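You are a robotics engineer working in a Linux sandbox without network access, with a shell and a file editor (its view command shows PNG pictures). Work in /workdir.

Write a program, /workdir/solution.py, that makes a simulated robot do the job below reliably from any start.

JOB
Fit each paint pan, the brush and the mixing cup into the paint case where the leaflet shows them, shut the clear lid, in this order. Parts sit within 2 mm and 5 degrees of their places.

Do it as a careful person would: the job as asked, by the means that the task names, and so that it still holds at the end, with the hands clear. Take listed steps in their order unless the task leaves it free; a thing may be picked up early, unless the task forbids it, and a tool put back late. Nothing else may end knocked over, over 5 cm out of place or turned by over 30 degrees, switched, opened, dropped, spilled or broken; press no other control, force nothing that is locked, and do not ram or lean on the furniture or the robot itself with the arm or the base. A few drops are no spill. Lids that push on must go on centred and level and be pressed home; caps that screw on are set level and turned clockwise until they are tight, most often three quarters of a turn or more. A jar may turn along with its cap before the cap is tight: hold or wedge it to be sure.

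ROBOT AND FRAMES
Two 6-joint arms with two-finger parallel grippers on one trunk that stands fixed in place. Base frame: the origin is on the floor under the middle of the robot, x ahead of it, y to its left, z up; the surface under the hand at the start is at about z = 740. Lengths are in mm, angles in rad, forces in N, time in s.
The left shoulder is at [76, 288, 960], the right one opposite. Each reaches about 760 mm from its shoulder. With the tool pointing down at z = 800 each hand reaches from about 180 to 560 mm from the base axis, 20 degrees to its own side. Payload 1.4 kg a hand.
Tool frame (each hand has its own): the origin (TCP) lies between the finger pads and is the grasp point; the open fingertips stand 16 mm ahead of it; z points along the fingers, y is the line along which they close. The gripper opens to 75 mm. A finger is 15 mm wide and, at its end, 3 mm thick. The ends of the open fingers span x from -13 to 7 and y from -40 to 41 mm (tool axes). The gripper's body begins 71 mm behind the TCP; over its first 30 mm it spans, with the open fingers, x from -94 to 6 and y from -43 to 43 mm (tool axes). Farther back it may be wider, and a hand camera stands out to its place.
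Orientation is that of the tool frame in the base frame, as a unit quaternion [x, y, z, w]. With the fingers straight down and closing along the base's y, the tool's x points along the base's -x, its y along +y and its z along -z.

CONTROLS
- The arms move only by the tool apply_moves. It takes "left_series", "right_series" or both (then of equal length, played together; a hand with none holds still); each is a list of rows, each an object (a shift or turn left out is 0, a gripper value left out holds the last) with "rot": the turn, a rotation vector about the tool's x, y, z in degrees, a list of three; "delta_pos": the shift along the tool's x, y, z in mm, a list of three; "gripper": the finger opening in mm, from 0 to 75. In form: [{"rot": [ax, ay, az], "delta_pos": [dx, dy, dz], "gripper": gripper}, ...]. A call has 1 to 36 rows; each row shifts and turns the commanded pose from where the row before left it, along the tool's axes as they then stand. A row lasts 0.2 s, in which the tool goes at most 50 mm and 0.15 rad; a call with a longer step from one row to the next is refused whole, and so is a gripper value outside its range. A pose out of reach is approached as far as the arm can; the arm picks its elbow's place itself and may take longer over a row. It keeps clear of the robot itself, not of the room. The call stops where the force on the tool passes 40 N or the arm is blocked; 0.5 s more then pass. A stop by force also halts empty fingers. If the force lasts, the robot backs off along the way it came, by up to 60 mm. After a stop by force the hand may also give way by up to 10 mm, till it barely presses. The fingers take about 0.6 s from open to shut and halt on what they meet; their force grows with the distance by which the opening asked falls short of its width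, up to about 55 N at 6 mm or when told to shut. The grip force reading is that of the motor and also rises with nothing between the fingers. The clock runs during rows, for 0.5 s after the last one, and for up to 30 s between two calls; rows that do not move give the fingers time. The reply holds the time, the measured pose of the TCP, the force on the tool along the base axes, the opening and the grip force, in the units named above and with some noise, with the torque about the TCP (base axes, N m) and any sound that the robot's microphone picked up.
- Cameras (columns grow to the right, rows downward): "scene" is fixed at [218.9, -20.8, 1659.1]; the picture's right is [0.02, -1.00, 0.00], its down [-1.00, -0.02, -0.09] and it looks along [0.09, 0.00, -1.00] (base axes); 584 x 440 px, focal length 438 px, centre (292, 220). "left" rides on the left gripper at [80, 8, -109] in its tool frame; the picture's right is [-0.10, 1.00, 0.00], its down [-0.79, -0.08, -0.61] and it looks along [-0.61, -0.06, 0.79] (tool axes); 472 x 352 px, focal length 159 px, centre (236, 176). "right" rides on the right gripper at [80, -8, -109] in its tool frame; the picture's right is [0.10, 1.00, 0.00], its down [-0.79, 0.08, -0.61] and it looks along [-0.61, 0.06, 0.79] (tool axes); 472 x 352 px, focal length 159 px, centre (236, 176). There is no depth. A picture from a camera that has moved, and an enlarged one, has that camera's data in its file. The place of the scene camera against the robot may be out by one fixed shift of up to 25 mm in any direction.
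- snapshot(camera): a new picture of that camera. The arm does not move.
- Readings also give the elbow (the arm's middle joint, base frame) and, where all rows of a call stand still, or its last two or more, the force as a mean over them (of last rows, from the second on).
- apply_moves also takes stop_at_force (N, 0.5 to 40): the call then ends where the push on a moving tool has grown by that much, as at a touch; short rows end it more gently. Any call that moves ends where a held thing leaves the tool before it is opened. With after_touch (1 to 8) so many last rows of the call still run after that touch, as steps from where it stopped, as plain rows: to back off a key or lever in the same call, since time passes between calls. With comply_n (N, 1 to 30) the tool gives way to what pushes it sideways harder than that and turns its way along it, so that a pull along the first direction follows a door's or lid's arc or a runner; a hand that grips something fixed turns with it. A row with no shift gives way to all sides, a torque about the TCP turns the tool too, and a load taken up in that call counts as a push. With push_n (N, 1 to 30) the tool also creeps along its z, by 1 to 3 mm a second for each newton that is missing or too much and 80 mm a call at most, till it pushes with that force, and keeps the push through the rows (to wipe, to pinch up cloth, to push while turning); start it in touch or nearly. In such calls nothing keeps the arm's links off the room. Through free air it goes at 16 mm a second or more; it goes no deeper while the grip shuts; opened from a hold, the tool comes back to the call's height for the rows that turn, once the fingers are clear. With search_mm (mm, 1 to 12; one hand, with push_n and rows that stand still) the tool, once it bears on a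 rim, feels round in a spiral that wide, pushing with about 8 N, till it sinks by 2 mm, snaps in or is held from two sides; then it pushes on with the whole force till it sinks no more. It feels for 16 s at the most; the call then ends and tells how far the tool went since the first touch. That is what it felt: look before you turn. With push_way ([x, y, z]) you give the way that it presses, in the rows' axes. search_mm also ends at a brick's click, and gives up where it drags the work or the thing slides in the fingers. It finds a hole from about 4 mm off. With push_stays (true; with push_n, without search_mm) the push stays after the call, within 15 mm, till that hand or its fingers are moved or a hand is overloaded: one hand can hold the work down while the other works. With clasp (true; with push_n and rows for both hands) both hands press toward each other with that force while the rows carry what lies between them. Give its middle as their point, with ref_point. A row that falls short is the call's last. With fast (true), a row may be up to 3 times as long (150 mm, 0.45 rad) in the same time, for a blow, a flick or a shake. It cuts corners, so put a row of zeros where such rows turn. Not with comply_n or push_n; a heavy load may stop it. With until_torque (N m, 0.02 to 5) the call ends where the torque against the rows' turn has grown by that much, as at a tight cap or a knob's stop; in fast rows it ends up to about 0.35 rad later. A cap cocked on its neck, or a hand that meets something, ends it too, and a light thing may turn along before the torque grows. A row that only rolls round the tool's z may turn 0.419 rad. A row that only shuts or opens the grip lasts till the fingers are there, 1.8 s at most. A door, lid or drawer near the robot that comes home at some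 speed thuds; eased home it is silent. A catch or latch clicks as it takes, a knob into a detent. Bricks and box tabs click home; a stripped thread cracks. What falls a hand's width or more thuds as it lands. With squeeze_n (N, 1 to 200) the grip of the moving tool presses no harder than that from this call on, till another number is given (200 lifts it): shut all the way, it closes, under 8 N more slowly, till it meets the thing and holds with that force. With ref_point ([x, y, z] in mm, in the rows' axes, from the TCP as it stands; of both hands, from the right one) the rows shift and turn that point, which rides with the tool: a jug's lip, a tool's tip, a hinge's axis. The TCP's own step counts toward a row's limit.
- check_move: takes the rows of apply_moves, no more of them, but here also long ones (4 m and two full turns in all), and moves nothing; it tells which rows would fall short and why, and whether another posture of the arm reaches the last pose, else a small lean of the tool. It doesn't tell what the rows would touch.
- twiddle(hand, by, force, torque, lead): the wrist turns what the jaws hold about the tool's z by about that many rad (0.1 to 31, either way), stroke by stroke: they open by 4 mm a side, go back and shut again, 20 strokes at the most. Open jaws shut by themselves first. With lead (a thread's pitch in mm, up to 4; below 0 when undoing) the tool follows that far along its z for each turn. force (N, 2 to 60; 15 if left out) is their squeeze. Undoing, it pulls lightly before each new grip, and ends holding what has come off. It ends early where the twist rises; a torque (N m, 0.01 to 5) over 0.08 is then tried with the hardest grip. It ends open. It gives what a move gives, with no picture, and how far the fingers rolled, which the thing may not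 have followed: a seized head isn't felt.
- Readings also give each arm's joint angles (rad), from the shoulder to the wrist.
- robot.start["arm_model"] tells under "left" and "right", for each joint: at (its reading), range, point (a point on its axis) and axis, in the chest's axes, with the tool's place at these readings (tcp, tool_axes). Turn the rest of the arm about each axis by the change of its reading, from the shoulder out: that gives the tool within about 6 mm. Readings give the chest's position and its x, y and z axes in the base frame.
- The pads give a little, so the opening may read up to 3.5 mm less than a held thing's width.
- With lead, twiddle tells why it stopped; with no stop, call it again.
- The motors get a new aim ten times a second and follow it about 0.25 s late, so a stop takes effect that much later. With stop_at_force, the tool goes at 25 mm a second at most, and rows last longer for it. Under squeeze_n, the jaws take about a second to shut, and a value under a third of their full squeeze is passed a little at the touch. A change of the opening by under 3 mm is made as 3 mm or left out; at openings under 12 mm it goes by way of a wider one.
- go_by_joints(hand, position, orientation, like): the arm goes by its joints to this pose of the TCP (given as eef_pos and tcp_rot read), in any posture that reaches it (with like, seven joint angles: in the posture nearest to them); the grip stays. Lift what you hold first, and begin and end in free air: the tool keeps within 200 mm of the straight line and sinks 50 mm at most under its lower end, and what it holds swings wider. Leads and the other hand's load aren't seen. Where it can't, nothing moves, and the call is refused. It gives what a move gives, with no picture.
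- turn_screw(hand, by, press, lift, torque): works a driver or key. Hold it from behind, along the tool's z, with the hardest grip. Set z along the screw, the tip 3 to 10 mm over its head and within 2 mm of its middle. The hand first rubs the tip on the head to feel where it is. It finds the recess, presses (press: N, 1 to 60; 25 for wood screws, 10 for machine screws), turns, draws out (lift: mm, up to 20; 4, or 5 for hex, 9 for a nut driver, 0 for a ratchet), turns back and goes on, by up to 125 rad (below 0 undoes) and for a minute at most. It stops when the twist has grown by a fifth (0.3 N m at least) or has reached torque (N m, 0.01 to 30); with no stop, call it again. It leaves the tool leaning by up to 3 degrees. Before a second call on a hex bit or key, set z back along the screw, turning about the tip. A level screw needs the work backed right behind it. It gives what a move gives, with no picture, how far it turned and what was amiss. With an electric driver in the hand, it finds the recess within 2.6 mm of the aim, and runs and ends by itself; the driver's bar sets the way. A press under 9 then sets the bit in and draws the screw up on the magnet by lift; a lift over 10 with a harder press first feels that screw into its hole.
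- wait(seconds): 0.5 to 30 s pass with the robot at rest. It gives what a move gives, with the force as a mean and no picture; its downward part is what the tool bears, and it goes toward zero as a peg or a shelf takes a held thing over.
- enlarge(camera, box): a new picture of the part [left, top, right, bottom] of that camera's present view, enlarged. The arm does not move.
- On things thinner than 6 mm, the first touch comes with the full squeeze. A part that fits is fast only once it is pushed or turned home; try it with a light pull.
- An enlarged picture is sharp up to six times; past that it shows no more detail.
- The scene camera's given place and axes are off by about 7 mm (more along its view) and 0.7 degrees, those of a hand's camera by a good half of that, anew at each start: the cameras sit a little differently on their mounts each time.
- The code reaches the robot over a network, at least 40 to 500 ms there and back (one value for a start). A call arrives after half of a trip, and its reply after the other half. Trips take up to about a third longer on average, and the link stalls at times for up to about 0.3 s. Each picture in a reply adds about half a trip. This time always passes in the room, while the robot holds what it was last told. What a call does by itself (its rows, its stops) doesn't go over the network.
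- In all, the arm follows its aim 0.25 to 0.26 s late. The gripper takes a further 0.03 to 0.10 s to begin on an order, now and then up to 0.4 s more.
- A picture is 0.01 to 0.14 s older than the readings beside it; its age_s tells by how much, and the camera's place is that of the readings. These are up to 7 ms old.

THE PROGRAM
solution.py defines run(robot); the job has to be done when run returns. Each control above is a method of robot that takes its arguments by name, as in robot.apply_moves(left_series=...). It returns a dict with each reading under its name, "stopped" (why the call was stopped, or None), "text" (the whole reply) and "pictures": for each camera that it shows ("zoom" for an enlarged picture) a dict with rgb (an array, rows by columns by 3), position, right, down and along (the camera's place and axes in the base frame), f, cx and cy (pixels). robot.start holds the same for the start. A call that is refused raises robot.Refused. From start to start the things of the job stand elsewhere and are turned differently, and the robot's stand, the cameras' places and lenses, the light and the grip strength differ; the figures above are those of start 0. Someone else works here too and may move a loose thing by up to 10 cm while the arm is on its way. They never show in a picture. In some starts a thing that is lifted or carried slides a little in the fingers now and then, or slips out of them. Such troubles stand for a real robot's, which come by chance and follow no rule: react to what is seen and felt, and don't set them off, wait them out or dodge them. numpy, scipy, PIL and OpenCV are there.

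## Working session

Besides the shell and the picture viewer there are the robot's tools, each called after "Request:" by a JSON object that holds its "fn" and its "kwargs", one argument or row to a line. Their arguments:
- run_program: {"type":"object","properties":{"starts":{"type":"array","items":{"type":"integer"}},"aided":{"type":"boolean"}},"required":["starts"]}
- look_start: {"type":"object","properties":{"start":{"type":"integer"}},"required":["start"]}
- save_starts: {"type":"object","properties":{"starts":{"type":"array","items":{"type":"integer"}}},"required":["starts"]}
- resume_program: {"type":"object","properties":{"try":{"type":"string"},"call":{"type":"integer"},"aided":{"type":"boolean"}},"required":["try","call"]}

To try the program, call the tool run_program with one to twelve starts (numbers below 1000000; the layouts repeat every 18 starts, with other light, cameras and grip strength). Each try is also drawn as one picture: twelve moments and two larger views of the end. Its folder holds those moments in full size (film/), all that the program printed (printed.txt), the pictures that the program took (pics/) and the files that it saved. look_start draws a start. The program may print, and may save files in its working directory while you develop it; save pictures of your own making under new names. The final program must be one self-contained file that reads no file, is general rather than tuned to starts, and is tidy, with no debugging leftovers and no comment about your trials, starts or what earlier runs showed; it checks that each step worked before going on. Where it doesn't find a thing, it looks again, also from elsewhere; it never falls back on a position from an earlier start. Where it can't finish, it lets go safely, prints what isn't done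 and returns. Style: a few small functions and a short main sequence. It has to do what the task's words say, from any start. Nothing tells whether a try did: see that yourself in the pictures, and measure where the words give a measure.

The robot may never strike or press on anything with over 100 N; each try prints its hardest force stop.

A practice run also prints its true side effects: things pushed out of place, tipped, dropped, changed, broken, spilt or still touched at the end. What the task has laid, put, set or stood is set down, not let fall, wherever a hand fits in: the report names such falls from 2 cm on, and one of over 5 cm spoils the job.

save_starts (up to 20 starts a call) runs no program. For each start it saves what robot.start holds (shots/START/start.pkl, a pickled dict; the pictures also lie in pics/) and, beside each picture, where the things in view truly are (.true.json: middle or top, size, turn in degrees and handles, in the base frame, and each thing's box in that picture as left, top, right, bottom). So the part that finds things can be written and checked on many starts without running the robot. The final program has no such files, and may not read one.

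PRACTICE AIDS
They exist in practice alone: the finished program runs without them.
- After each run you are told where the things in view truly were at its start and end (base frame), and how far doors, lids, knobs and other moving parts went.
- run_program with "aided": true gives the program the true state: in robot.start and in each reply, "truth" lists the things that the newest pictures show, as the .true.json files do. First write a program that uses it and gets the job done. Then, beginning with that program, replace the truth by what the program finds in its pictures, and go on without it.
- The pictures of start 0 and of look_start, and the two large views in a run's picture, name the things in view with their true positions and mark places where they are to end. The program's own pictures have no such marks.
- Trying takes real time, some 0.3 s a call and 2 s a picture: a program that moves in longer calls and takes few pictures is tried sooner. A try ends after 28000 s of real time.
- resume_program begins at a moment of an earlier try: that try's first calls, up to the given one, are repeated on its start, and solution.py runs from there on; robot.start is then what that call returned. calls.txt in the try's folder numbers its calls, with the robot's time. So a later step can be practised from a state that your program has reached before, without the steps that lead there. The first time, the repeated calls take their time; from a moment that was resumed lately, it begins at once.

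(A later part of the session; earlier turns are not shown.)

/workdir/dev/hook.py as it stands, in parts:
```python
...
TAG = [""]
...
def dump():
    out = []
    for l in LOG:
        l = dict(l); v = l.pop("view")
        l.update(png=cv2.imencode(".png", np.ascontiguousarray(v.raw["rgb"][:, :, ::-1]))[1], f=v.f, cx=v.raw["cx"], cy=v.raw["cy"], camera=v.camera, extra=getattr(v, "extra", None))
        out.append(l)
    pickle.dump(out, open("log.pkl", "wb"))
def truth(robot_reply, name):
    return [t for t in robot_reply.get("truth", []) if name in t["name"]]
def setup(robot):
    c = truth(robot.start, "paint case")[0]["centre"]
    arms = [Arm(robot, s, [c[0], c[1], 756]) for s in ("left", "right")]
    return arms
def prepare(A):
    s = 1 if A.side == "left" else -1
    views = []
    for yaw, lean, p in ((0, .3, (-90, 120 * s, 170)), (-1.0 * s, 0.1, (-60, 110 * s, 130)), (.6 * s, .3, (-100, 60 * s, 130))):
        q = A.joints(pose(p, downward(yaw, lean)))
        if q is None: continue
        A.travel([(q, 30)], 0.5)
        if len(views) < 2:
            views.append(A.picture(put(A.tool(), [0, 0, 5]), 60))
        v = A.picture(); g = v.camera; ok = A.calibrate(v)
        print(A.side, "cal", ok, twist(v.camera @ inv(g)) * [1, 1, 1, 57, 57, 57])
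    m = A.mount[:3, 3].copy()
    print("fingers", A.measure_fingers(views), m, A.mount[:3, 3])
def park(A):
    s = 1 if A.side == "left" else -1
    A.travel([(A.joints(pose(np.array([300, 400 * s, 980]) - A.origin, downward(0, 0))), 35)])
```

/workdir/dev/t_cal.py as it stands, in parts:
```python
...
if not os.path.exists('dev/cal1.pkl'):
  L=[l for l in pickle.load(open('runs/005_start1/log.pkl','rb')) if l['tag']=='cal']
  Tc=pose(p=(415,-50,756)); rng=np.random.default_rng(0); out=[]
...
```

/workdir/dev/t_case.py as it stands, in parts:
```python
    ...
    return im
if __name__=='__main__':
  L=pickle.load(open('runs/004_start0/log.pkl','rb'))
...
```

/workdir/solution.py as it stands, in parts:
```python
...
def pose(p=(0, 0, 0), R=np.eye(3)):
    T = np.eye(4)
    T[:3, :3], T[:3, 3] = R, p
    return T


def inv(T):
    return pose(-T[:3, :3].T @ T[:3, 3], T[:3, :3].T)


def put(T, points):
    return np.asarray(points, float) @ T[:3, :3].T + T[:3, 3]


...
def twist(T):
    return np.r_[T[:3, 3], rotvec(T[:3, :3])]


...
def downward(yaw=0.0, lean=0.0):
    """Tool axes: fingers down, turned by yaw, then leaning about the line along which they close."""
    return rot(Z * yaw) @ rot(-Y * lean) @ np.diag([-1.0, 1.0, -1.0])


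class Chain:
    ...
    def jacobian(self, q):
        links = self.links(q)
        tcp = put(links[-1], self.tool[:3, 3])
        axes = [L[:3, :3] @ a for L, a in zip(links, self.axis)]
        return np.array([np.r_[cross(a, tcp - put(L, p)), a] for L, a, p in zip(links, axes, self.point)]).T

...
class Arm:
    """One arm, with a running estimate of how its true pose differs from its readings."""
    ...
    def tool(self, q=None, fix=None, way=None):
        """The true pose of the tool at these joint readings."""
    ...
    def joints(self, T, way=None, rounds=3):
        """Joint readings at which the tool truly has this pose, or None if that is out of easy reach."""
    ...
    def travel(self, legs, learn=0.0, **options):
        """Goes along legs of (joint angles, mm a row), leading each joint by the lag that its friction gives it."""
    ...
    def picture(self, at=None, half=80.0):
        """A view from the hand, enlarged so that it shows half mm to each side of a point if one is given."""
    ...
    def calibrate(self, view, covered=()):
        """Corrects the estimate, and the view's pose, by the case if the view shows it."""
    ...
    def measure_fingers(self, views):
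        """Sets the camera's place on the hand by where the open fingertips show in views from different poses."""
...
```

```bash
cd /workdir; python3 - <<'E'
s=open('dev/hook.py').read()
s=s[:s.index('def prepare')]+'''def prepare(A):
    s = 1 if A.side == "left" else -1
    views = []
    qs = [A.joints(pose(p, downward(yaw, lean))) for yaw, lean, p in ((0, .1, (-120, 140 * s, 170)), (-.6 * s, 0.1, (-100, 130 * s, 150)), (.6 * s, .3, (-100, 60 * s, 130)), (-1.2 * s, .2, (-40, 110 * s, 110)))]
    qs = [q for q in qs if q is not None]
    for q in qs[:2]:
        A.travel([(q, 30)], 0.5)
        views.append(A.picture(put(A.tool(), [0, 0, 5]), 60))
    m = A.mount[:3, 3].copy()
    print("fingers", A.measure_fingers(views), m, A.mount[:3, 3])
    for q in qs[1:]:
        A.travel([(q, 30)], 0.5)
        v = A.picture(); g = v.camera; ok = A.calibrate(v)
        print(A.side, "cal", ok, twist(v.camera @ inv(g)) * [1, 1, 1, 57, 57, 57])
KP = []
_send = Arm.send
def _s(self, aims, extra=(), **o):
    ok = _send(self, aims, extra, **o)
    if not ok: print("STOP", self.reply["stopped"])
    if len(aims):
        KP.append(np.r_[aims[-1] - self.q, self.chain.jacobian(self.q).T @ np.r_[np.array(self.reply[self.side + "_wrist_force"]) / 1000, self.reply[self.side + "_torque"]]])
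    return ok
Arm.send = _s
'''+s[s.index('def park'):]
open('dev/hook.py','w').write(s)
E
cat > dev/e4.py <<'E'
def run(robot):
  try:
    L, R = setup(robot)
    park(R); prepare(L)
    for name, A in (("purple", L), ("black", L), ("brush", R), ("cup", R), ("yellow", R)):
        if name == "brush": park(L); prepare(R)
        t = truth(robot.start, name)[0]; c = np.array(t["centre"]) - A.origin
        for yaw, lean, d in ((0.2, 0.1, (10, 0, 55)), (-0.9 if A is L else 1.2, 0, (0, 0, 55)), (0.7 if A is L else -0.5, 0.4, (10, 0, 60))):
            T = pose(c + d, downward(yaw, lean)); q = A.joints(T)
            legs = [(A.joints(pose(70 * Z) @ A.tool()), 30), (A.joints(pose(70 * Z) @ T), 30), (q, 15)]
            if any(l[0] is None for l in legs): print("skip", name); continue
            A.travel(legs, .5)
            TAG[0] = name + "wide"
            v = A.picture(); g = v.camera; ok = A.calibrate(v); print(name, ok, twist(v.camera @ inv(g)) * [1, 1, 1, 57, 57, 57])
            TAG[0] = name
            A.picture(c, 110 if name == "brush" else 40)
        q = A.joints(pose(70 * Z) @ A.tool())
        if q is not None: A.travel([(q, 30)])
    print(L.fix * np.r_[1, 1, 1, [57.3] * 23], R.fix * np.r_[1, 1, 1, [57.3] * 23])
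  finally:
    K = np.array(KP)
    print([np.polyfit(K[:, j], K[:, 6 + j], 1).round(2) for j in range(6)], [np.corrcoef(K[:, j], K[:, 6 + j])[0, 1].round(2) for j in range(6)])
    dump()
E
cat src/[1-4]_*.py dev/hook.py dev/e4.py > solution.py
```

```text
(no output)
```

Request:
{"fn": "run_program", "kwargs": {
  "starts": [0],
  "aided": true
}}

```text
start 0: the program ran to its end; ended at 97 s after 53 calls; force stops 0; side effects: none; picture: runs/009_start0/film.png
truly, at the start (base frame, mm): red paint pan middle [510.0, -63.0, 747.0], turned -46.0 degrees; orange paint pan middle [537.0, 52.0, 747.0], turned -134.0 degrees; yellow paint pan middle [312.0, -233.0, 747.0], turned 64.0 degrees; green paint pan middle [301.0, 242.0, 747.0], turned 61.0 degrees; blue paint pan middle [512.0, 174.0, 747.0], turned -106.0 degrees; purple paint pan middle [322.0, -61.0, 747.0], turned 155.0 degrees; brown paint pan middle [231.0, -43.0, 747.0], turned 94.0 degrees; black paint pan middle [260.0, 80.0, 747.0], turned 101.0 degrees; paint brush middle [274.0, -171.0, 746.0], turned 177.0 degrees; mixing cup middle [522.0, -199.0, 748.0], turned 110.0 degrees; clear lid middle [501.0, 0.0, 787.0], turned to 130.0 degrees (shut 0.0, open 130.0); paint case middle [415.0, 0.0, 749.0], turned -90.0 degrees; leaflet middle [684.0, 0.0, 873.0], turned -90.0 degrees
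truly, at the end (base frame, mm): red paint pan middle [510.0, -63.0, 747.0], turned -46.0 degrees; orange paint pan middle [537.0, 52.0, 747.0], turned -134.0 degrees; yellow paint pan middle [312.0, -233.0, 747.0], turned 64.0 degrees; green paint pan middle [301.0, 242.0, 747.0], turned 61.0 degrees; blue paint pan middle [512.0, 174.0, 747.0], turned -106.0 degrees; purple paint pan middle [322.0, -61.0, 747.0], turned 155.0 degrees; brown paint pan middle [231.0, -43.0, 747.0], turned 94.0 degrees; black paint pan middle [260.0, 80.0, 747.0], turned 101.0 degrees; paint brush middle [274.0, -171.0, 746.0], turned 177.0 degrees; mixing cup middle [522.0, -199.0, 748.0], turned 110.0 degrees; clear lid middle [501.0, 0.0, 787.0], turned to 130.0 degrees (shut 0.0, open 130.0); paint case middle [415.0, 0.0, 749.0], turned -90.0 degrees; leaflet middle [684.0, 0.0, 873.0], turned -90.0 degrees
truly, parts that move: clear lid turns from 0 (shut) to 130 (open) degrees: 130 at the start, 130 to 130 on the way, 130 at the end
fingers True [  80.27    7.47 -110.1 ] [  82.5    10.51 -113.94]
left cal True [ 7.83 -7.14 11.82 -0.92 -3.42  0.8 ]
left cal True [-0.69 -1.64 -2.28 -0.73 -0.69 -0.07]
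left cal True [-2.06 -1.29  0.27 -0.   -0.36 -0.82]
purple True [-1.1   0.87 -3.4   0.2   0.13 -0.14]
skip purple
purple True [ 0.3   0.29 -0.86  0.04 -0.11  0.01]
skip black
skip black
skip black
fingers True [  80.57   -7.11 -109.14] [  79.78   -9.09 -108.7 ]
right cal True [ 9.98 -6.88  2.05 -1.28 -2.27 -2.29]
right cal True [ 1.33  0.51 -0.57  0.24 -0.34 -0.38]
right cal True [-2.94  2.14  0.07 -0.05 -0.02  0.8 ]
brush True [ 2.89  0.19  2.55  0.21 -0.27 -0.1 ]
brush False [ 0. -0.  0.  0.  0.  0.]
brush True [ 0.98 -0.12 -0.85 -0.01  0.14 -0.01]
skip cup
skip cup
cup False [ 0.  0. -0.  0.  0.  0.]
yellow True [ 1.87  1.09  2.46  0.27 -0.18 -0.05]
yellow False [ 0.  0. -0.  0.  0.  0.]
yellow False [-0.  0. -0.  0.  0.  0.]
[-15.82   3.5    0.05   0.49   0.51  -0.78   0.14  -3.76   1.1    0.12   0.39  -0.04   0.53  -0.03  -0.18  -0.01   0.03   0.12   0.02  -0.09  -0.01   0.05   0.01  -0.03   0.01   0.  ] [-5.81  1.38 -0.43 -0.42  0.17 -0.29 -0.06 -1.32  2.24  1.69 -0.07  0.24  0.43 -0.61 -0.16 -0.   -0.14  0.13  0.01 -0.07 -0.   -0.   -0.   -0.   -0.    0.  ]
[array([-33.78,   0.03]), array([-14.23,   0.15]), array([-83.62,   0.3 ]), array([0.8 , 0.33]), array([-6.95, -0.01]), array([-6.59, -0.02])] [np.float64(-0.68), np.float64(-0.26), np.float64(-0.87), np.float64(0.01), np.float64(-0.51), np.float64(-0.67)]
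```

```bash
cd /workdir; ls; ls src dev runs; wc -l src/*; cat src/1_geometry.py src/2_views.py
```

```text
dev
pics
runs
shots
solution.py
src
start0
view
dev:
base.py
cal1.pkl
case_views.pkl
e1.py
e2.py
e3.py
e4.py
e5.py
hook.py
kin.py
mont.py
rect.py
t_cal.py
t_case.py
t_find.py
t_g.py
t_h.py
t_kin.py
t_reach.py
tile.py
vis.py

runs:
002_start1
003_start0
004_start0
005_start1
006_start1
007_start0
008_start0
009_start0

src:
1_geometry.py
2_views.py
3_things.py
4_arm.py
  135 src/1_geometry.py
  114 src/2_views.py
   29 src/3_things.py
  188 src/4_arm.py
  466 total
"""Fits the paint pans, the brush and the mixing cup into the paint case and shuts its lid.

Places are kept in the case's frame: origin in the middle of its rim, x toward the hinge, z up.
The case is also the target by which each hand camera corrects its arm's readings.
"""
import itertools

import cv2
import numpy as np
from scipy.optimize import linear_sum_assignment
from scipy.spatial.transform import Rotation

X, Y, Z = np.eye(3)
DEG = np.pi / 180
RANDOM = np.random.default_rng(0)


class Trouble(Exception):
    """A step that did not work."""


# ---------------------------------------------------------------- geometry

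def norm(v):
    return float(np.linalg.norm(v))


def cross(a, b):
    return np.array([a[1] * b[2] - a[2] * b[1], a[2] * b[0] - a[0] * b[2], a[0] * b[1] - a[1] * b[0]])


def rot(vector):
    return cv2.Rodrigues(np.asarray(vector, float))[0]


def rotvec(R):
    return Rotation.from_matrix(R).as_rotvec()


def pose(p=(0, 0, 0), R=np.eye(3)):
    T = np.eye(4)
    T[:3, :3], T[:3, 3] = R, p
    return T


def inv(T):
    return pose(-T[:3, :3].T @ T[:3, 3], T[:3, :3].T)


def put(T, points):
    return np.asarray(points, float) @ T[:3, :3].T + T[:3, 3]


def nudge(x):
    """The pose for a shift and a turn, given as six numbers."""
    return pose(x[:3], rot(x[3:6]))


def twist(T):
    return np.r_[T[:3, 3], rotvec(T[:3, :3])]


def spread(shift, height, tilt, yaw):
    """Covariance of a pose from its doubts in mm and degrees."""
    return np.diag(np.square([shift, shift, height, tilt * DEG, tilt * DEG, yaw * DEG]))


def wrap(angle, period=2 * np.pi):
    return (angle + period / 2) % period - period / 2


def angle_about(axis, a, b):
    return np.arctan2(axis @ cross(a, b), a @ b - (axis @ a) * (axis @ b))


def heading(T):
    return np.arctan2(T[1, 0], T[0, 0])


def grid(xs, ys, zs):
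    return np.array(list(itertools.product(xs, ys, zs)), float)


def downward(yaw=0.0, lean=0.0):
    """Tool axes: fingers down, turned by yaw, then leaning about the line along which they close."""
    return rot(Z * yaw) @ rot(-Y * lean) @ np.diag([-1.0, 1.0, -1.0])


class Chain:
    """Kinematics of one arm in the base frame."""
    JOINTS = [0, 1, 3, 4, 5, 6]

    def __init__(self, model, chest):
        self.at = np.array(model["at"])[self.JOINTS]
        self.range = np.array(model["range"])[self.JOINTS]
        self.point = np.array(model["point"])[self.JOINTS] + chest
        self.axis = np.array([np.divide(model["axis"][j], norm(model["axis"][j])) for j in self.JOINTS])
        self.tool = pose(np.add(model["tcp"], chest), Rotation.from_matrix(np.transpose(model["tool_axes"])).as_matrix())
        self.wrist = self.point[5] + self.axis[5] * ((self.point[4] - self.point[5]) @ self.axis[5])

    def links(self, q):
        turns = (rot(a * d) for a, d in zip(self.axis, q - self.at))
        return list(itertools.accumulate((pose(p - R @ p, R) for p, R in zip(self.point, turns)), np.matmul))

    def forward(self, q):
        return self.links(q)[-1] @ self.tool

    def jacobian(self, q):
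        links = self.links(q)
        tcp = put(links[-1], self.tool[:3, 3])
        axes = [L[:3, :3] @ a for L, a in zip(links, self.axis)]
        return np.array([np.r_[cross(a, tcp - put(L, p)), a] for L, a, p in zip(links, axes, self.point)]).T

    def solve(self, T):
        """Joint angles for a tool pose, or None where the arm is too short."""
        a, p, n = self.axis, self.point, self.axis[1]
        M = T @ inv(self.tool)
        wrist = put(M, self.wrist)
        waist = angle_about(a[0], self.wrist - p[0], wrist - p[0])
        back = rot(-a[0] * waist)
        wrist, R = back @ (wrist - p[0]) + p[0], back @ M[:3, :3]
        c, s = n @ a[5], n @ cross(a[4], a[5])
        swing = np.sign(s) * np.arcsin(np.clip(n @ R @ a[5] / np.hypot(c, s), -1, 1)) - np.arctan(c / s)
        pitch = angle_about(n, rot(a[4] * swing) @ a[5], R @ a[5])
        span = wrist - rot(n * pitch) @ (self.wrist - p[3]) - p[1]
        upper, fore = p[2] - p[1], p[3] - p[2]
        cosine = (span @ span - upper @ upper - fore @ fore) / (2 * norm(upper) * norm(fore))
        if abs(cosine) >= 1:
            return None
        bend = angle_about(n, upper, fore)
        elbow = np.sign(bend) * np.arccos(cosine) - bend
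        shoulder = angle_about(n, upper + rot(n * elbow) @ fore, span)
        roll = angle_about(a[5], a[4], (rot(n * pitch) @ rot(a[4] * swing)).T @ R @ a[4])
        middle = self.range.mean(1)
        return middle + wrap(self.at + [waist, shoulder, elbow, pitch - shoulder - elbow, swing, roll] - middle)


# ---------------------------------------------------------------- pictures

def edge(a, b, dark, step=2.0, trim=1.5):
    """Rows of point, direction and way to the dark side along a straight edge."""
    a, d = np.array(a, float), np.subtract(b, a)
    shares = np.linspace(trim, norm(d) - trim, max(2, int(norm(d) / step))) / norm(d)
    return np.array([[a + s * d, d / norm(d), dark] for s in shares])


def frame(x0, x1, y0, y1, z, sign, step=2.0):
    """Edges of a level rectangle that is bright inside (sign 1) or outside (-1)."""
    return np.concatenate([edge((x, y0, z), (x, y1, z), s * sign * X, step) for x, s in ((x0, -1), (x1, 1))]
                          + [edge((x0, y, z), (x1, y, z), s * sign * Y, step) for y, s in ((y0, -1), (y1, 1))])


def ring(centre, radius, sign, n=48):
    angles = np.arange(n) * 2 * np.pi / n
    out = np.column_stack([np.cos(angles), np.sin(angles), np.zeros(n)])
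    return np.stack([centre + radius * out, np.cross(Z, out), sign * out], 1)


def sample(image, uv, outside=0):
    return cv2.remap(image, uv.astype("f4"), None, cv2.INTER_LINEAR, borderValue=outside)


class View:
    """A picture with its camera's pose, and a mask of what in it is not hidden."""

    def __init__(self, picture, camera):
        self.rgb, self.camera = cv2.GaussianBlur(picture["rgb"].astype("f4"), (0, 0), 0.6), camera
        self.f, self.centre = picture["f"], np.array([picture["cx"], picture["cy"]]) - 0.5
        self.free = np.ones(self.rgb.shape[:2], "f4")
        self.free[:3] = self.free[-3:] = self.free[:, :3] = self.free[:, -3:] = 0
        r, g, b = self.rgb.transpose(2, 0, 1)
        total = r + g + b + 30
        self.tone = {"white": self.rgb.min(2), "blue": 400 * (b - r) / total,
                     "teal": 200 * (g + b - 2 * r) / total, "red": 200 * (2 * r - g - b) / total}

    def pixels(self, points):
        P = put(inv(self.camera), points)
        return self.f * P[..., :2] / np.maximum(P[..., 2:], 1.0) + self.centre

    def on_plane(self, uv, z):
        rays = np.column_stack([(np.atleast_2d(uv) - self.centre) / self.f, np.ones(len(np.atleast_2d(uv)))])
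        rays = rays @ self.camera[:3, :3].T
        return self.camera[:3, 3] + rays * ((z - self.camera[2, 3]) / np.minimum(rays[:, 2:], -1e-3))

    def shows(self, points, free=None):
        return sample(self.free if free is None else free, self.pixels(points)[None])[0] > 0.99

    def without(self, bodies, free=None):
        """The mask less what these convex bodies cover."""
        free = (self.free if free is None else free).copy()
        for points in bodies:
            if put(inv(self.camera), points)[:, 2].min() > 5:
                cv2.fillConvexPoly(free, cv2.convexHull(self.pixels(points).round().astype("i4")), 0)
        return free

    def steps(self, tone, T, edges, reach, free):
        """For each edge point the picture's normal and how far off the step from bright to dark lies."""
        P = put(T, edges[:, 0])
        uv = self.pixels(P)
        along = self.pixels(P + 0.1 * edges[:, 1] @ T[:3, :3].T) - uv
        along /= np.maximum(np.linalg.norm(along, axis=1), 1e-9)[:, None]
        n = along[:, ::-1] * [1, -1]
        n *= np.sign(((self.pixels(P + 0.1 * edges[:, 2] @ T[:3, :3].T) - uv) * n).sum(1))[:, None]
        ks = np.arange(-int(reach) - 2, int(reach) + 3)
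        line = uv[:, None] + ks[None, :, None] * n[:, None]
        profile = sum(sample(self.tone[tone], line + s * along[:, None]) for s in (-1, 0, 1)) / 3
        slope = (profile[:, :-2] - profile[:, 2:]) / 2
        mid = slope[:, 1:-1]
        peak = (mid >= slope[:, :-2]) & (mid >= slope[:, 2:]) & (mid > 4)
        i, k = np.arange(len(P)), np.argmax(peak * mid * np.exp(-(ks[2:-2] / reach) ** 2), 1)
        a, b, c = slope[i, k], slope[i, k + 1], slope[i, k + 2]
        offset = ks[k + 2] + 0.5 * (a - c) / np.minimum(a - 2 * b + c, -1e-6)
        seen = self.shows(P, free)
        return n[seen], np.where(peak[i, k], offset, 99.0)[seen], edges[seen, 0]

    def fit(self, tone, guess, edges, doubt, reaches, start=None, free=None):
        """Pose at which the edges lie on the picture's, the share of them that do, and its covariance."""
        x = np.r_[np.zeros(6) if start is None else twist(inv(guess) @ start), 0.0]
        prior = np.diag([0, 0, 0, 0, 0, 0, 20.0])
        prior[:6, :6] = np.linalg.inv(doubt)
        for reach in reaches:
            T = guess @ nudge(x)
            n, offset, points = self.steps(tone, T, edges(inv(T) @ self.camera[:, 3]), max(2, reach), free)
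            if len(n) < 16:
                return guess, 0.0, doubt
            uv = self.pixels(put(T, points))
            moved = [self.pixels(put(guess @ nudge(x[:6] + 1e-4 * d), points)) for d in np.eye(6)]
            J = np.column_stack([((m - uv) * n).sum(1) * 1e4 for m in moved] + [np.ones(len(n))])
            offset, step = offset - x[6], np.zeros(7)
            for k in range(2, 7):
                weight = (offset < 50) / (1 + ((offset - J @ step) * k / reach) ** 2)
                information = (J.T * weight) @ J + prior
                step = np.linalg.solve(information, (J.T * weight) @ offset - prior @ x)
            x = x + step
        return guess @ nudge(x), np.mean(abs(offset - J @ step) < 1.0), np.linalg.inv(information)[:6, :6]

    def likely(self, image, guess, doubt, points, signs, rounds=5, n=2500):
        """The poses, best first, at which the picture's values at the points agree most with the signs."""
        xs, signs = RANDOM.multivariate_normal(np.zeros(6), doubt, n), signs - signs.mean()
        for k in range(rounds):
            turns = Rotation.from_rotvec(xs[:, 3:]).as_matrix()
            uv = self.pixels(put(guess, points @ turns.transpose(0, 2, 1) + xs[:, None, :3]))
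            values, seen = sample(image, uv), sample(self.free, uv)
            values = seen * (values - (values * seen).sum(1, keepdims=True) / (seen.sum(1, keepdims=True) + 1e-6))
            scores = values @ signs / (np.linalg.norm(values, axis=1) + 10) / norm(signs)
            order = np.argsort(-scores)[:n // 25]
            best, xs = xs[order], np.repeat(xs[order], 25, 0)
            xs[np.arange(len(xs)) % 25 > 0] += RANDOM.multivariate_normal(np.zeros(6), doubt / 3 ** (k + 1.5), len(best) * 24)
        return [guess @ nudge(x) for x in best], scores.max()
```

```bash
cd /workdir; cat src/3_things.py src/4_arm.py dev/hook.py dev/tile.py; ls dev; cat $(ls dev/e*.py | tail -1)
```

```text
# ---------------------------------------------------------------- the paint set (mm)

TABLE, FLOOR = -16.0, -6.5
POCKETS = [np.array([20.0, 98.0 - 28 * i, FLOOR]) for i in range(8)]
CUP_SEAT = np.array([-23.0, -86.0, FLOOR])
HOLLOWS = [(1.5, 38.5, p[1] - 12.5, p[1] + 12.5) for p in POCKETS] + [(-43, -4, -54, 110.5), (-43, -4, -110.5, -58)]
CASE_EDGES = np.concatenate([frame(*hollow, 0, -1, 2.5) for hollow in HOLLOWS] + [frame(-46, 46, -120, 120, 0, 1, 4)])


def find_case(view, doubt, free):
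    """Where the case seems to lie in a view whose camera pose is in doubt, with covariance, or None."""
    scale = view.f / norm(view.camera[:3, 3])
    starts, reach = [np.eye(4)], min(3 * np.sqrt(doubt[:3, :3].diagonal().max()), 6) + 1
    if reach > 6:
        inside = grid(np.linspace(-36, 33, 4), np.linspace(-102, 102, 9), [0])
        outside = np.r_[grid([-56, 58], np.linspace(-80, 80, 8), [0]), grid(np.linspace(-30, 30, 5), [-128, 128], [0])]
        signs = np.r_[np.ones(len(inside)), -np.ones(len(outside))]
        blue = cv2.GaussianBlur(view.tone["blue"], (0, 0), 5 * scale)
        starts = view.likely(blue, np.eye(4), doubt, np.r_[inside, outside], signs)[0][:60:2]
    best = (None, 0.0, None)
    for start in starts:
        reaches = np.maximum(2, reach * scale * np.array([1, 1, 0.7, 0.5, 0.3, 0.1, 0.1]))
        best = max(best, view.fit("white", np.eye(4), lambda eye: CASE_EDGES, doubt, reaches, start, free), key=lambda f: f[1])
        if best[1] > 0.85:
            break
    enough = best[1] > 0.6 and view.shows(put(best[0], CASE_EDGES[:, 0]), free).sum() > 100
    return (best[0], best[2]) if enough else None


# ---------------------------------------------------------------- an arm

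def hand_bodies(opening):
    """The fingers, the gripper's body and its motor as convex bodies in the tool frame."""
    fingers = [np.r_[grid([-8, 7.5], [s * (opening / 2 - 0.5), s * (opening / 2 + 4.5)], [16.5]),
                     grid([-90, 8], [s * (opening / 2 - 0.5), s * (opening / 2 + 23)], [-63])] for s in (-1, 1)]
    return fingers + [grid([-108, 8], [-62, 62], [-95, -60]), grid([-75, -10], [-32, 32], [-120, -95])]


def camera_pose(picture):
    axes = np.column_stack([picture["right"], picture["down"], picture["along"]])
    return pose(picture["position"], Rotation.from_matrix(axes).as_matrix())


class Arm:
    """One arm, with a running estimate of how its true pose differs from its readings."""
    BASE, OFFSET, SAG, PLAY, MOUNT, LOCAL = (slice(0, 4), slice(4, 10), slice(10, 14), slice(14, 17),
                                             slice(17, 20), slice(20, 26))
    DOUBT = np.r_[8, 8, 3, np.r_[1, 1, 1.5, 1.5, 2.5, 2.5, 2.5, 0.7, 0.7, 2, 3, [0.15] * 3, [0.5] * 3, [0.12] * 6] * DEG]
    SPARE = np.array([0.1, 0.1, 0.3, 0.1, 0.1, 0.1])

    def __init__(self, robot, side, origin):
        self.robot, self.side, self.origin = robot, side, np.array(origin, float)
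        self.chain = Chain(robot.start["arm_model"][side], robot.start["chest position"])
        self.fix, self.doubt = np.zeros(26), np.diag(self.DOUBT ** 2)
        self.note(robot.start)
        self.command, self.looked_from, self.way = self.read, self.q, np.ones(6)
        self.mount = inv(self.read) @ camera_pose(robot.start["pictures"][side])
        self.lag = {way: way * np.array([0.35, 1.1, 0.6, 0.6, 0.6, 0.5]) * DEG for way in (-1, 1)}

    def note(self, reply):
        value = lambda name: reply[f"{self.side}_{name}"]
        self.read = pose(value("eef_pos"), Rotation.from_quat(value("tcp_rot")).as_matrix())
        self.opening, self.reply = value("opening"), reply
        q = np.array(value("joint angles"))[Chain.JOINTS]
        J, T = self.chain.jacobian(q), self.chain.forward(q)
        miss = np.r_[self.read[:3, 3] - T[:3, 3], rotvec(self.read[:3, :3] @ T[:3, :3].T)]
        weight = np.array([4e-5] * 3 + [1] * 3)
        self.q = q + np.linalg.solve((J.T * weight) @ J + np.eye(6), (J.T * weight) @ miss)

    def nearness(self, q):
        return np.exp(-(norm(q - self.looked_from) / 0.3) ** 2)

    def tool(self, q=None, fix=None, way=None):
        """The true pose of the tool at these joint readings."""
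        q, fix, way = (own if given is None else given for given, own in ((q, self.q), (fix, self.fix), (way, self.way)))
        links = self.chain.links(q)
        weight_at = put(links[-1], self.chain.wrist - 50 * Z)
        true = q + fix[self.OFFSET] + fix[self.LOCAL] * self.nearness(q)
        true[:3] += fix[self.PLAY] * way[:3]
        true[1:5] += fix[self.SAG] * [(L[:3, :3] @ a) @ cross(Z, weight_at - put(L, p)) / 300 for L, a, p
                                      in zip(links[1:5], self.chain.axis[1:5], self.chain.point[1:5])]
        return pose(fix[:3], rot(Z * fix[3])) @ pose(-self.origin) @ self.chain.forward(true)

    def camera(self, fix=None):
        return self.tool(fix=fix) @ self.mount @ pose(R=rot((self.fix if fix is None else fix)[self.MOUNT]))

    def joints(self, T, way=None, rounds=3):
        """Joint readings at which the tool truly has this pose, or None if that is out of easy reach."""
        asked, limits = pose(self.origin) @ T, self.chain.range
        q = self.chain.solve(asked)
        q = self.chain.solve(pose([-25, 0, 0]) @ asked) if q is None else q
        for _ in range(rounds):
            if q is not None:
                q = self.chain.solve(self.chain.forward(q) @ inv(self.tool(q, way=way)) @ T)
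        easy = q is not None and (q > limits[:, 0] + self.SPARE).all() and (q < limits[:, 1] - self.SPARE).all()
        return q if easy else None

    def send(self, aims, extra=(), **options):
        """Commands these joint angles one after the other; tells whether the hand got through unhindered."""
        rows = []
        for aim in aims:
            T = self.chain.forward(aim)
            step, self.command = twist(inv(self.command) @ T), T
            n = int(max(norm(step[:3]) / 45, norm(step[3:]) / 0.14)) + 1
            rows += [{"delta_pos": (step[:3] @ rot(step[3:] * k / n) / n).tolist(), "rot": (step[3:] / n / DEG).tolist()}
                     for k in range(n)]
        rows += extra
        for first in range(0, len(rows), 36):
            self.note(self.robot.apply_moves(**{f"{self.side}_series": rows[first:first + 36]}, **options))
            if self.reply["stopped"]:
                self.resume()
                return False
        return True

    def resume(self):
        """After a stop, makes the commanded pose known again."""
        self.command, like = self.read, np.insert(self.q, 2, 0).tolist()
        try:
            self.note(self.robot.go_by_joints(hand=self.side, position=self.read[:3, 3].tolist(), like=like,
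                                              orientation=Rotation.from_matrix(self.read[:3, :3]).as_quat().tolist()))
        except self.robot.Refused:
            pass

    def travel(self, legs, learn=0.0, **options):
        """Goes along legs of (joint angles, mm a row), leading each joint by the lag that its friction gives it."""
        q, aims, slid = self.q, [], np.zeros(6)
        for goal, pace in legs:
            way = np.where(abs(goal - q) > 0.1 * DEG, np.sign(goal - q), self.way)
            lag = np.where(way > 0, self.lag[1], self.lag[-1])
            motion = self.chain.jacobian(q) @ (goal - q)
            n = int(max(norm(motion[:3]), 250 * norm(motion[3:]), 150 * abs(goal - q).max()) / pace) + 1
            aims += [q + (goal - q) * k / n + lag for k in range(int((way == self.way).all()), n + 1)]
            slid = slid * (way == self.way) + abs(goal - q)
            q, self.way = goal, way
        unhindered = self.send(aims, [{}], **options)
        for way in (-1, 1):
            taught = unhindered * learn * (self.way == way) * (slid > 0.5 * DEG)
            self.lag[way] += taught * np.clip(q - self.q, -DEG, DEG)
        return unhindered

    def lower(self, T, rise=10.0, learn=1.0, first=()):
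        """Comes down to a pose with a run-up for every joint, which makes the stop repeatable."""
        low, high = self.joints(T), self.joints(pose(rise * Z) @ T)
        if low is None or high is None:
            raise Trouble("out of reach")
        way = np.where(abs(low - high) > 0.25 * DEG, np.sign(low - high), 1.0)
        shift = self.chain.solve(self.chain.forward(low) @ inv(self.tool(low, way=way)) @ T) - low
        low, high = low + shift, high + shift
        back = low - way * np.maximum(abs(low - high), 0.8 * DEG)
        high = np.where(abs(low - high) > 0.25 * DEG, back, low)
        return self.travel([*first, (back, 10), (high, 2.5), (low, max(2.5, rise / 6))], learn)

    def grip(self, opening, squeeze=200):
        self.send([], [{"gripper": float(opening)}, {}], squeeze_n=squeeze)
        return self.opening

    def picture(self, at=None, half=80.0):
        """A view from the hand, enlarged so that it shows half mm to each side of a point if one is given."""
        if at is None:
            picture = self.robot.snapshot(camera=self.side)["pictures"][self.side]
        else:
            whole = self.robot.start["pictures"][self.side]
            size, P = np.array(whole["rgb"].shape[1::-1]), put(inv(self.camera()), at)
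            reach = size * np.clip(whole["f"] * half / max(P[2], 1) / size[0], 1 / 12, 1 / 2)
            middle = np.clip(whole["f"] * P[:2] / max(P[2], 1) + [whole["cx"], whole["cy"]], reach, size - reach)
            picture = self.robot.enlarge(camera=self.side, box=np.r_[middle - reach, middle + reach].tolist())["pictures"]["zoom"]
        view = View(picture, self.camera())
        view.free = view.without([put(self.tool(), body) for body in hand_bodies(self.opening)])
        return view

    def calibrate(self, view, covered=()):
        """Corrects the estimate, and the view's pose, by the case if the view shows it."""
        near = self.nearness(self.q)
        fade = np.ones(26)
        fade[self.LOCAL] = near
        self.fix, self.looked_from = self.fix * fade, self.q
        self.doubt = self.doubt * np.outer(fade, fade) + np.diag((1 - fade ** 2) * self.DOUBT ** 2)
        H = self.sensitivity()
        doubt = H @ self.doubt @ H.T + spread(0.5, 0.5, 0.1, 0.1)
        found = find_case(view, doubt, view.without(covered))
        if found is None:
            return False
        view.camera, before = inv(found[0]) @ view.camera, self.fix
        for _ in range(3):
            H = self.sensitivity()
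            gain = self.doubt @ H.T @ np.linalg.inv(H @ self.doubt @ H.T + found[1] + spread(0.15, 0.15, 0.03, 0.03))
            self.fix = before + gain @ (twist(view.camera @ inv(self.camera())) + H @ (self.fix - before))
        self.doubt = self.doubt - gain @ H @ self.doubt
        return True

    def sensitivity(self):
        back = inv(self.camera())
        return np.array([twist(self.camera(self.fix + 1e-4 * d) @ back) for d in np.eye(26)]).T * 1e4

    def measure_fingers(self, views):
        """Sets the camera's place on the hand by where the open fingertips show in views from different poses."""
        tips = np.array([[6.0, s * (self.opening / 2 + 1.8), 15.5] for s in (-1, 1)])
        light, view = np.max([v.rgb.max(2) for v in views], 0), views[0]
        mount = self.mount @ pose(R=rot(self.fix[self.MOUNT]))
        dark = cv2.morphologyEx((light < 0.55 * np.median(light[:40]) + 15).astype("u1"), cv2.MORPH_OPEN, np.ones((3, 3)))
        labels, rays = cv2.connectedComponents(dark)[1], []
        for tip in tips:
            inside = put(inv(mount), tip + [-8, 0, -25])
            u, v = (view.f * inside[:2] / inside[2] + view.centre).astype(int)
            rows, columns = np.nonzero((labels == labels[v, u]) & (dark > 0))
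            if len(rows) < 500:
                return False
            apex = np.array([columns[rows <= rows.min() + 2].mean(), rows.min()])
            rays.append(mount[:3, :3] @ np.r_[(apex - view.centre) / view.f, 1])
        depths = np.linalg.lstsq(np.column_stack([-rays[0], rays[1]]), tips[1] - tips[0], rcond=None)[0]
        place = np.mean(tips - depths[:, None] * rays, 0)
        if norm(place - self.mount[:3, 3]) > 12:
            return False
        self.mount[:3, 3] = place
        return True


# ---- dev hooks
import pickle
np.set_printoptions(precision=2, suppress=True, linewidth=220)
LOG = []
TAG = [""]
_picture = Arm.picture
def _pic(self, at=None, half=80.0):
    v = _picture(self, at, half)
    LOG.append(dict(view=v, tag=TAG[0], side=self.side, q=self.q.copy(), tool=self.tool(), guess=v.camera.copy(), opening=self.opening, t=self.reply["t"], truth=self.reply.get("truth"), mount=self.mount.copy(), fix=self.fix.copy()))
    return v
Arm.picture = _pic
_vinit = View.__init__
def _vi(self, picture, camera):
    _vinit(self, picture, camera); self.raw = picture
View.__init__ = _vi
def dump():
    out = []
    for l in LOG:
        l = dict(l); v = l.pop("view")
        l.update(png=cv2.imencode(".png", np.ascontiguousarray(v.raw["rgb"][:, :, ::-1]))[1], f=v.f, cx=v.raw["cx"], cy=v.raw["cy"], camera=v.camera, extra=getattr(v, "extra", None))
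        out.append(l)
    pickle.dump(out, open("log.pkl", "wb"))
def truth(robot_reply, name):
    return [t for t in robot_reply.get("truth", []) if name in t["name"]]
def setup(robot):
    c = truth(robot.start, "paint case")[0]["centre"]
    arms = [Arm(robot, s, [c[0], c[1], 756]) for s in ("left", "right")]
    return arms
def prepare(A):
    s = 1 if A.side == "left" else -1
    views = []
    qs = [A.joints(pose(p, downward(yaw, lean))) for yaw, lean, p in ((0, .1, (-120, 140 * s, 170)), (-.6 * s, 0.1, (-100, 130 * s, 150)), (.6 * s, .3, (-100, 60 * s, 130)), (-1.2 * s, .2, (-40, 110 * s, 110)))]
    qs = [q for q in qs if q is not None]
    for q in qs[:2]:
        A.travel([(q, 30)], 0.5)
        views.append(A.picture(put(A.tool(), [0, 0, 5]), 60))
    m = A.mount[:3, 3].copy()
    print("fingers", A.measure_fingers(views), m, A.mount[:3, 3])
    for q in qs[1:]:
        A.travel([(q, 30)], 0.5)
        v = A.picture(); g = v.camera; ok = A.calibrate(v)
        print(A.side, "cal", ok, twist(v.camera @ inv(g)) * [1, 1, 1, 57, 57, 57])
KP = []
_send = Arm.send
def _s(self, aims, extra=(), **o):
    ok = _send(self, aims, extra, **o)
    if not ok: print("STOP", self.reply["stopped"])
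    if len(aims):
        KP.append(np.r_[aims[-1] - self.q, self.chain.jacobian(self.q).T @ np.r_[np.array(self.reply[self.side + "_wrist_force"]) / 1000, self.reply[self.side + "_torque"]]])
    return ok
Arm.send = _s
def park(A):
    s = 1 if A.side == "left" else -1
    A.travel([(A.joints(pose(np.array([300, 400 * s, 980]) - A.origin, downward(0, 0))), 35)])
import sys, cv2, numpy as np
# tile.py out cols scale files...
out, cols, sc = sys.argv[1], int(sys.argv[2]), float(sys.argv[3])
ims=[]
for f in sys.argv[4:]:
    im=cv2.imread(f)
    im=cv2.resize(im,None,fx=sc,fy=sc,interpolation=cv2.INTER_CUBIC if sc>1 else cv2.INTER_AREA)
    cv2.putText(im,f.split('/')[-1][:-4],(3,14),0,0.45,(0,255,255),1)
    ims.append(im)
H=max(i.shape[0] for i in ims);W=max(i.shape[1] for i in ims)
rows=(len(ims)+cols-1)//cols
M=np.zeros((rows*H,cols*W,3),np.uint8)
for j,im in enumerate(ims):
    M[(j//cols)*H:(j//cols)*H+im.shape[0],(j%cols)*W:(j%cols)*W+im.shape[1]]=im
cv2.imwrite(out,M)
base.py
cal1.pkl
case_views.pkl
e1.py
e2.py
e3.py
e4.py
e5.py
hook.py
kin.py
mont.py
rect.py
t_cal.py
t_case.py
t_find.py
t_g.py
t_h.py
t_kin.py
t_reach.py
tile.py
vis.py
def run(robot):
    L, R = setup(robot)
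    park(R)
    T = pose((20, 0, 120), downward(-1.57, 0.2))
    q0 = L.joints(T); L.travel([(q0, 30)])
    way = np.array([1, 1, 1, -1, 1, 1.]); lag = way * np.array([0.35, 1.1, 0.6, 0.6, 0.6, 0.5]) * DEG
    J = L.chain.jacobian(q0)[:3]
    for name, runup, shares in (("0.8/4", .8, [.25, .5, .75, 1]), ("0.8/2", .8, [.5, 1]), ("0.8/1", .8, [1]), ("1.6/1", 1.6, [1]), ("1.6/2", 1.6, [.5, 1]), ("1.6/4", 1.6, [.25, .5, .75, 1]), ("3/3", 3, [.33, .67, 1]), ("3/ease", 3, [.45, .8, 1])):
        errs = []; ds = []
        for k in range(8):
            d = RANDOM.normal(0, .12 * DEG, 6) * (k >= 3)
            q = q0 + d; back = q - way * runup * DEG
            L.send([back - lag, back - lag, back + 0.6 * lag] + [back + way * runup * DEG * s + lag for s in shares], [{}])
            errs.append(L.q - q)
        errs = np.array(errs)
        print(name, "same", errs[:3].std(0) / DEG, "all", errs.std(0) / DEG, "mean", errs.mean(0) / DEG, "mm", (errs @ J.T).std(0))
```

```bash
cd /workdir; cat > dev/lg.py <<'EOF'
import pickle, sys, cv2, numpy as np
def load(d):
    L = pickle.load(open(d + "/log.pkl", "rb"))
    for l in L:
        l["rgb"] = cv2.imdecode(l["png"], 1)[:, :, ::-1].copy()
    return L
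def montage(ims, cols, out, sc=1, labels=None):
    ims=[cv2.resize(np.ascontiguousarray(i),None,fx=sc,fy=sc,interpolation=cv2.INTER_CUBIC if sc>1 else cv2.INTER_AREA) for i in ims]
    H=max(i.shape[0] for i in ims);W=max(i.shape[1] for i in ims)
    rows=(len(ims)+cols-1)//cols
    M=np.zeros((rows*H,cols*W,3),np.uint8)
    for j,im in enumerate(ims):
        if labels: cv2.putText(im,str(labels[j]),(3,14),0,0.45,(255,255,0),1)
        M[(j//cols)*H:(j//cols)*H+im.shape[0],(j%cols)*W:(j%cols)*W+im.shape[1]]=im
    cv2.imwrite(out,M[:,:,::-1])
if __name__=="__main__":
    L=load(sys.argv[1]); idx=eval(sys.argv[2]) if len(sys.argv)>2 else range(len(L))
    idx=[i for i in idx if i<len(L)]
    for i in idx: print(i,L[i]["tag"],L[i]["side"],round(L[i]["f"]),L[i]["camera"][:3,3].round())
    montage([L[i]["rgb"] for i in idx], int(sys.argv[3]) if len(sys.argv)>3 else 4,"view/m.png",float(sys.argv[4]) if len(sys.argv)>4 else 1,[f"{i} {L[i]['tag']}" for i in idx])
EOF
python dev/lg.py runs/009_start0 "range(100)" 5 0.75
```

```text
0  left 552 [-210.  147.  272.]
1  left 552 [-172.  188.  250.]
2  left 159 [-181.  187.  254.]
3  left 159 [-209.   -0.  212.]
4  left 159 [-78. 207. 204.]
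5 purplewide left 159 [-176.  -69.  150.]
6 purple left 952 [-176.  -69.  150.]
7 purplewide left 159 [-182. -131.  124.]
8 purple left 952 [-182. -131.  124.]
9 purple right 550 [-212. -148.  270.]
10 purple right 550 [-174. -188.  249.]
11 purple right 159 [-177. -182.  248.]
12 purple right 159 [-194.    0.  205.]
13 purple right 159 [ -77. -203.  203.]
14 brushwide right 159 [-217. -198.  144.]
15 brush right 359 [-217. -198.  144.]
16 brushwide right 159 [-159. -248.  154.]
17 brush right 382 [-159. -248.  154.]
18 brushwide right 159 [-236. -123.  118.]
19 brush right 336 [-237. -122.  118.]
20 cupwide right 159 [  11. -153.  127.]
21 cup right 935 [  11. -153.  127.]
22 yellowwide right 159 [-177. -259.  146.]
23 yellow right 953 [-177. -259.  146.]
24 yellowwide right 159 [-124. -311.  154.]
25 yellow right 952 [-124. -311.  154.]
26 yellowwide right 159 [-199. -183.  120.]
27 yellow right 934 [-199. -183.  120.]
```

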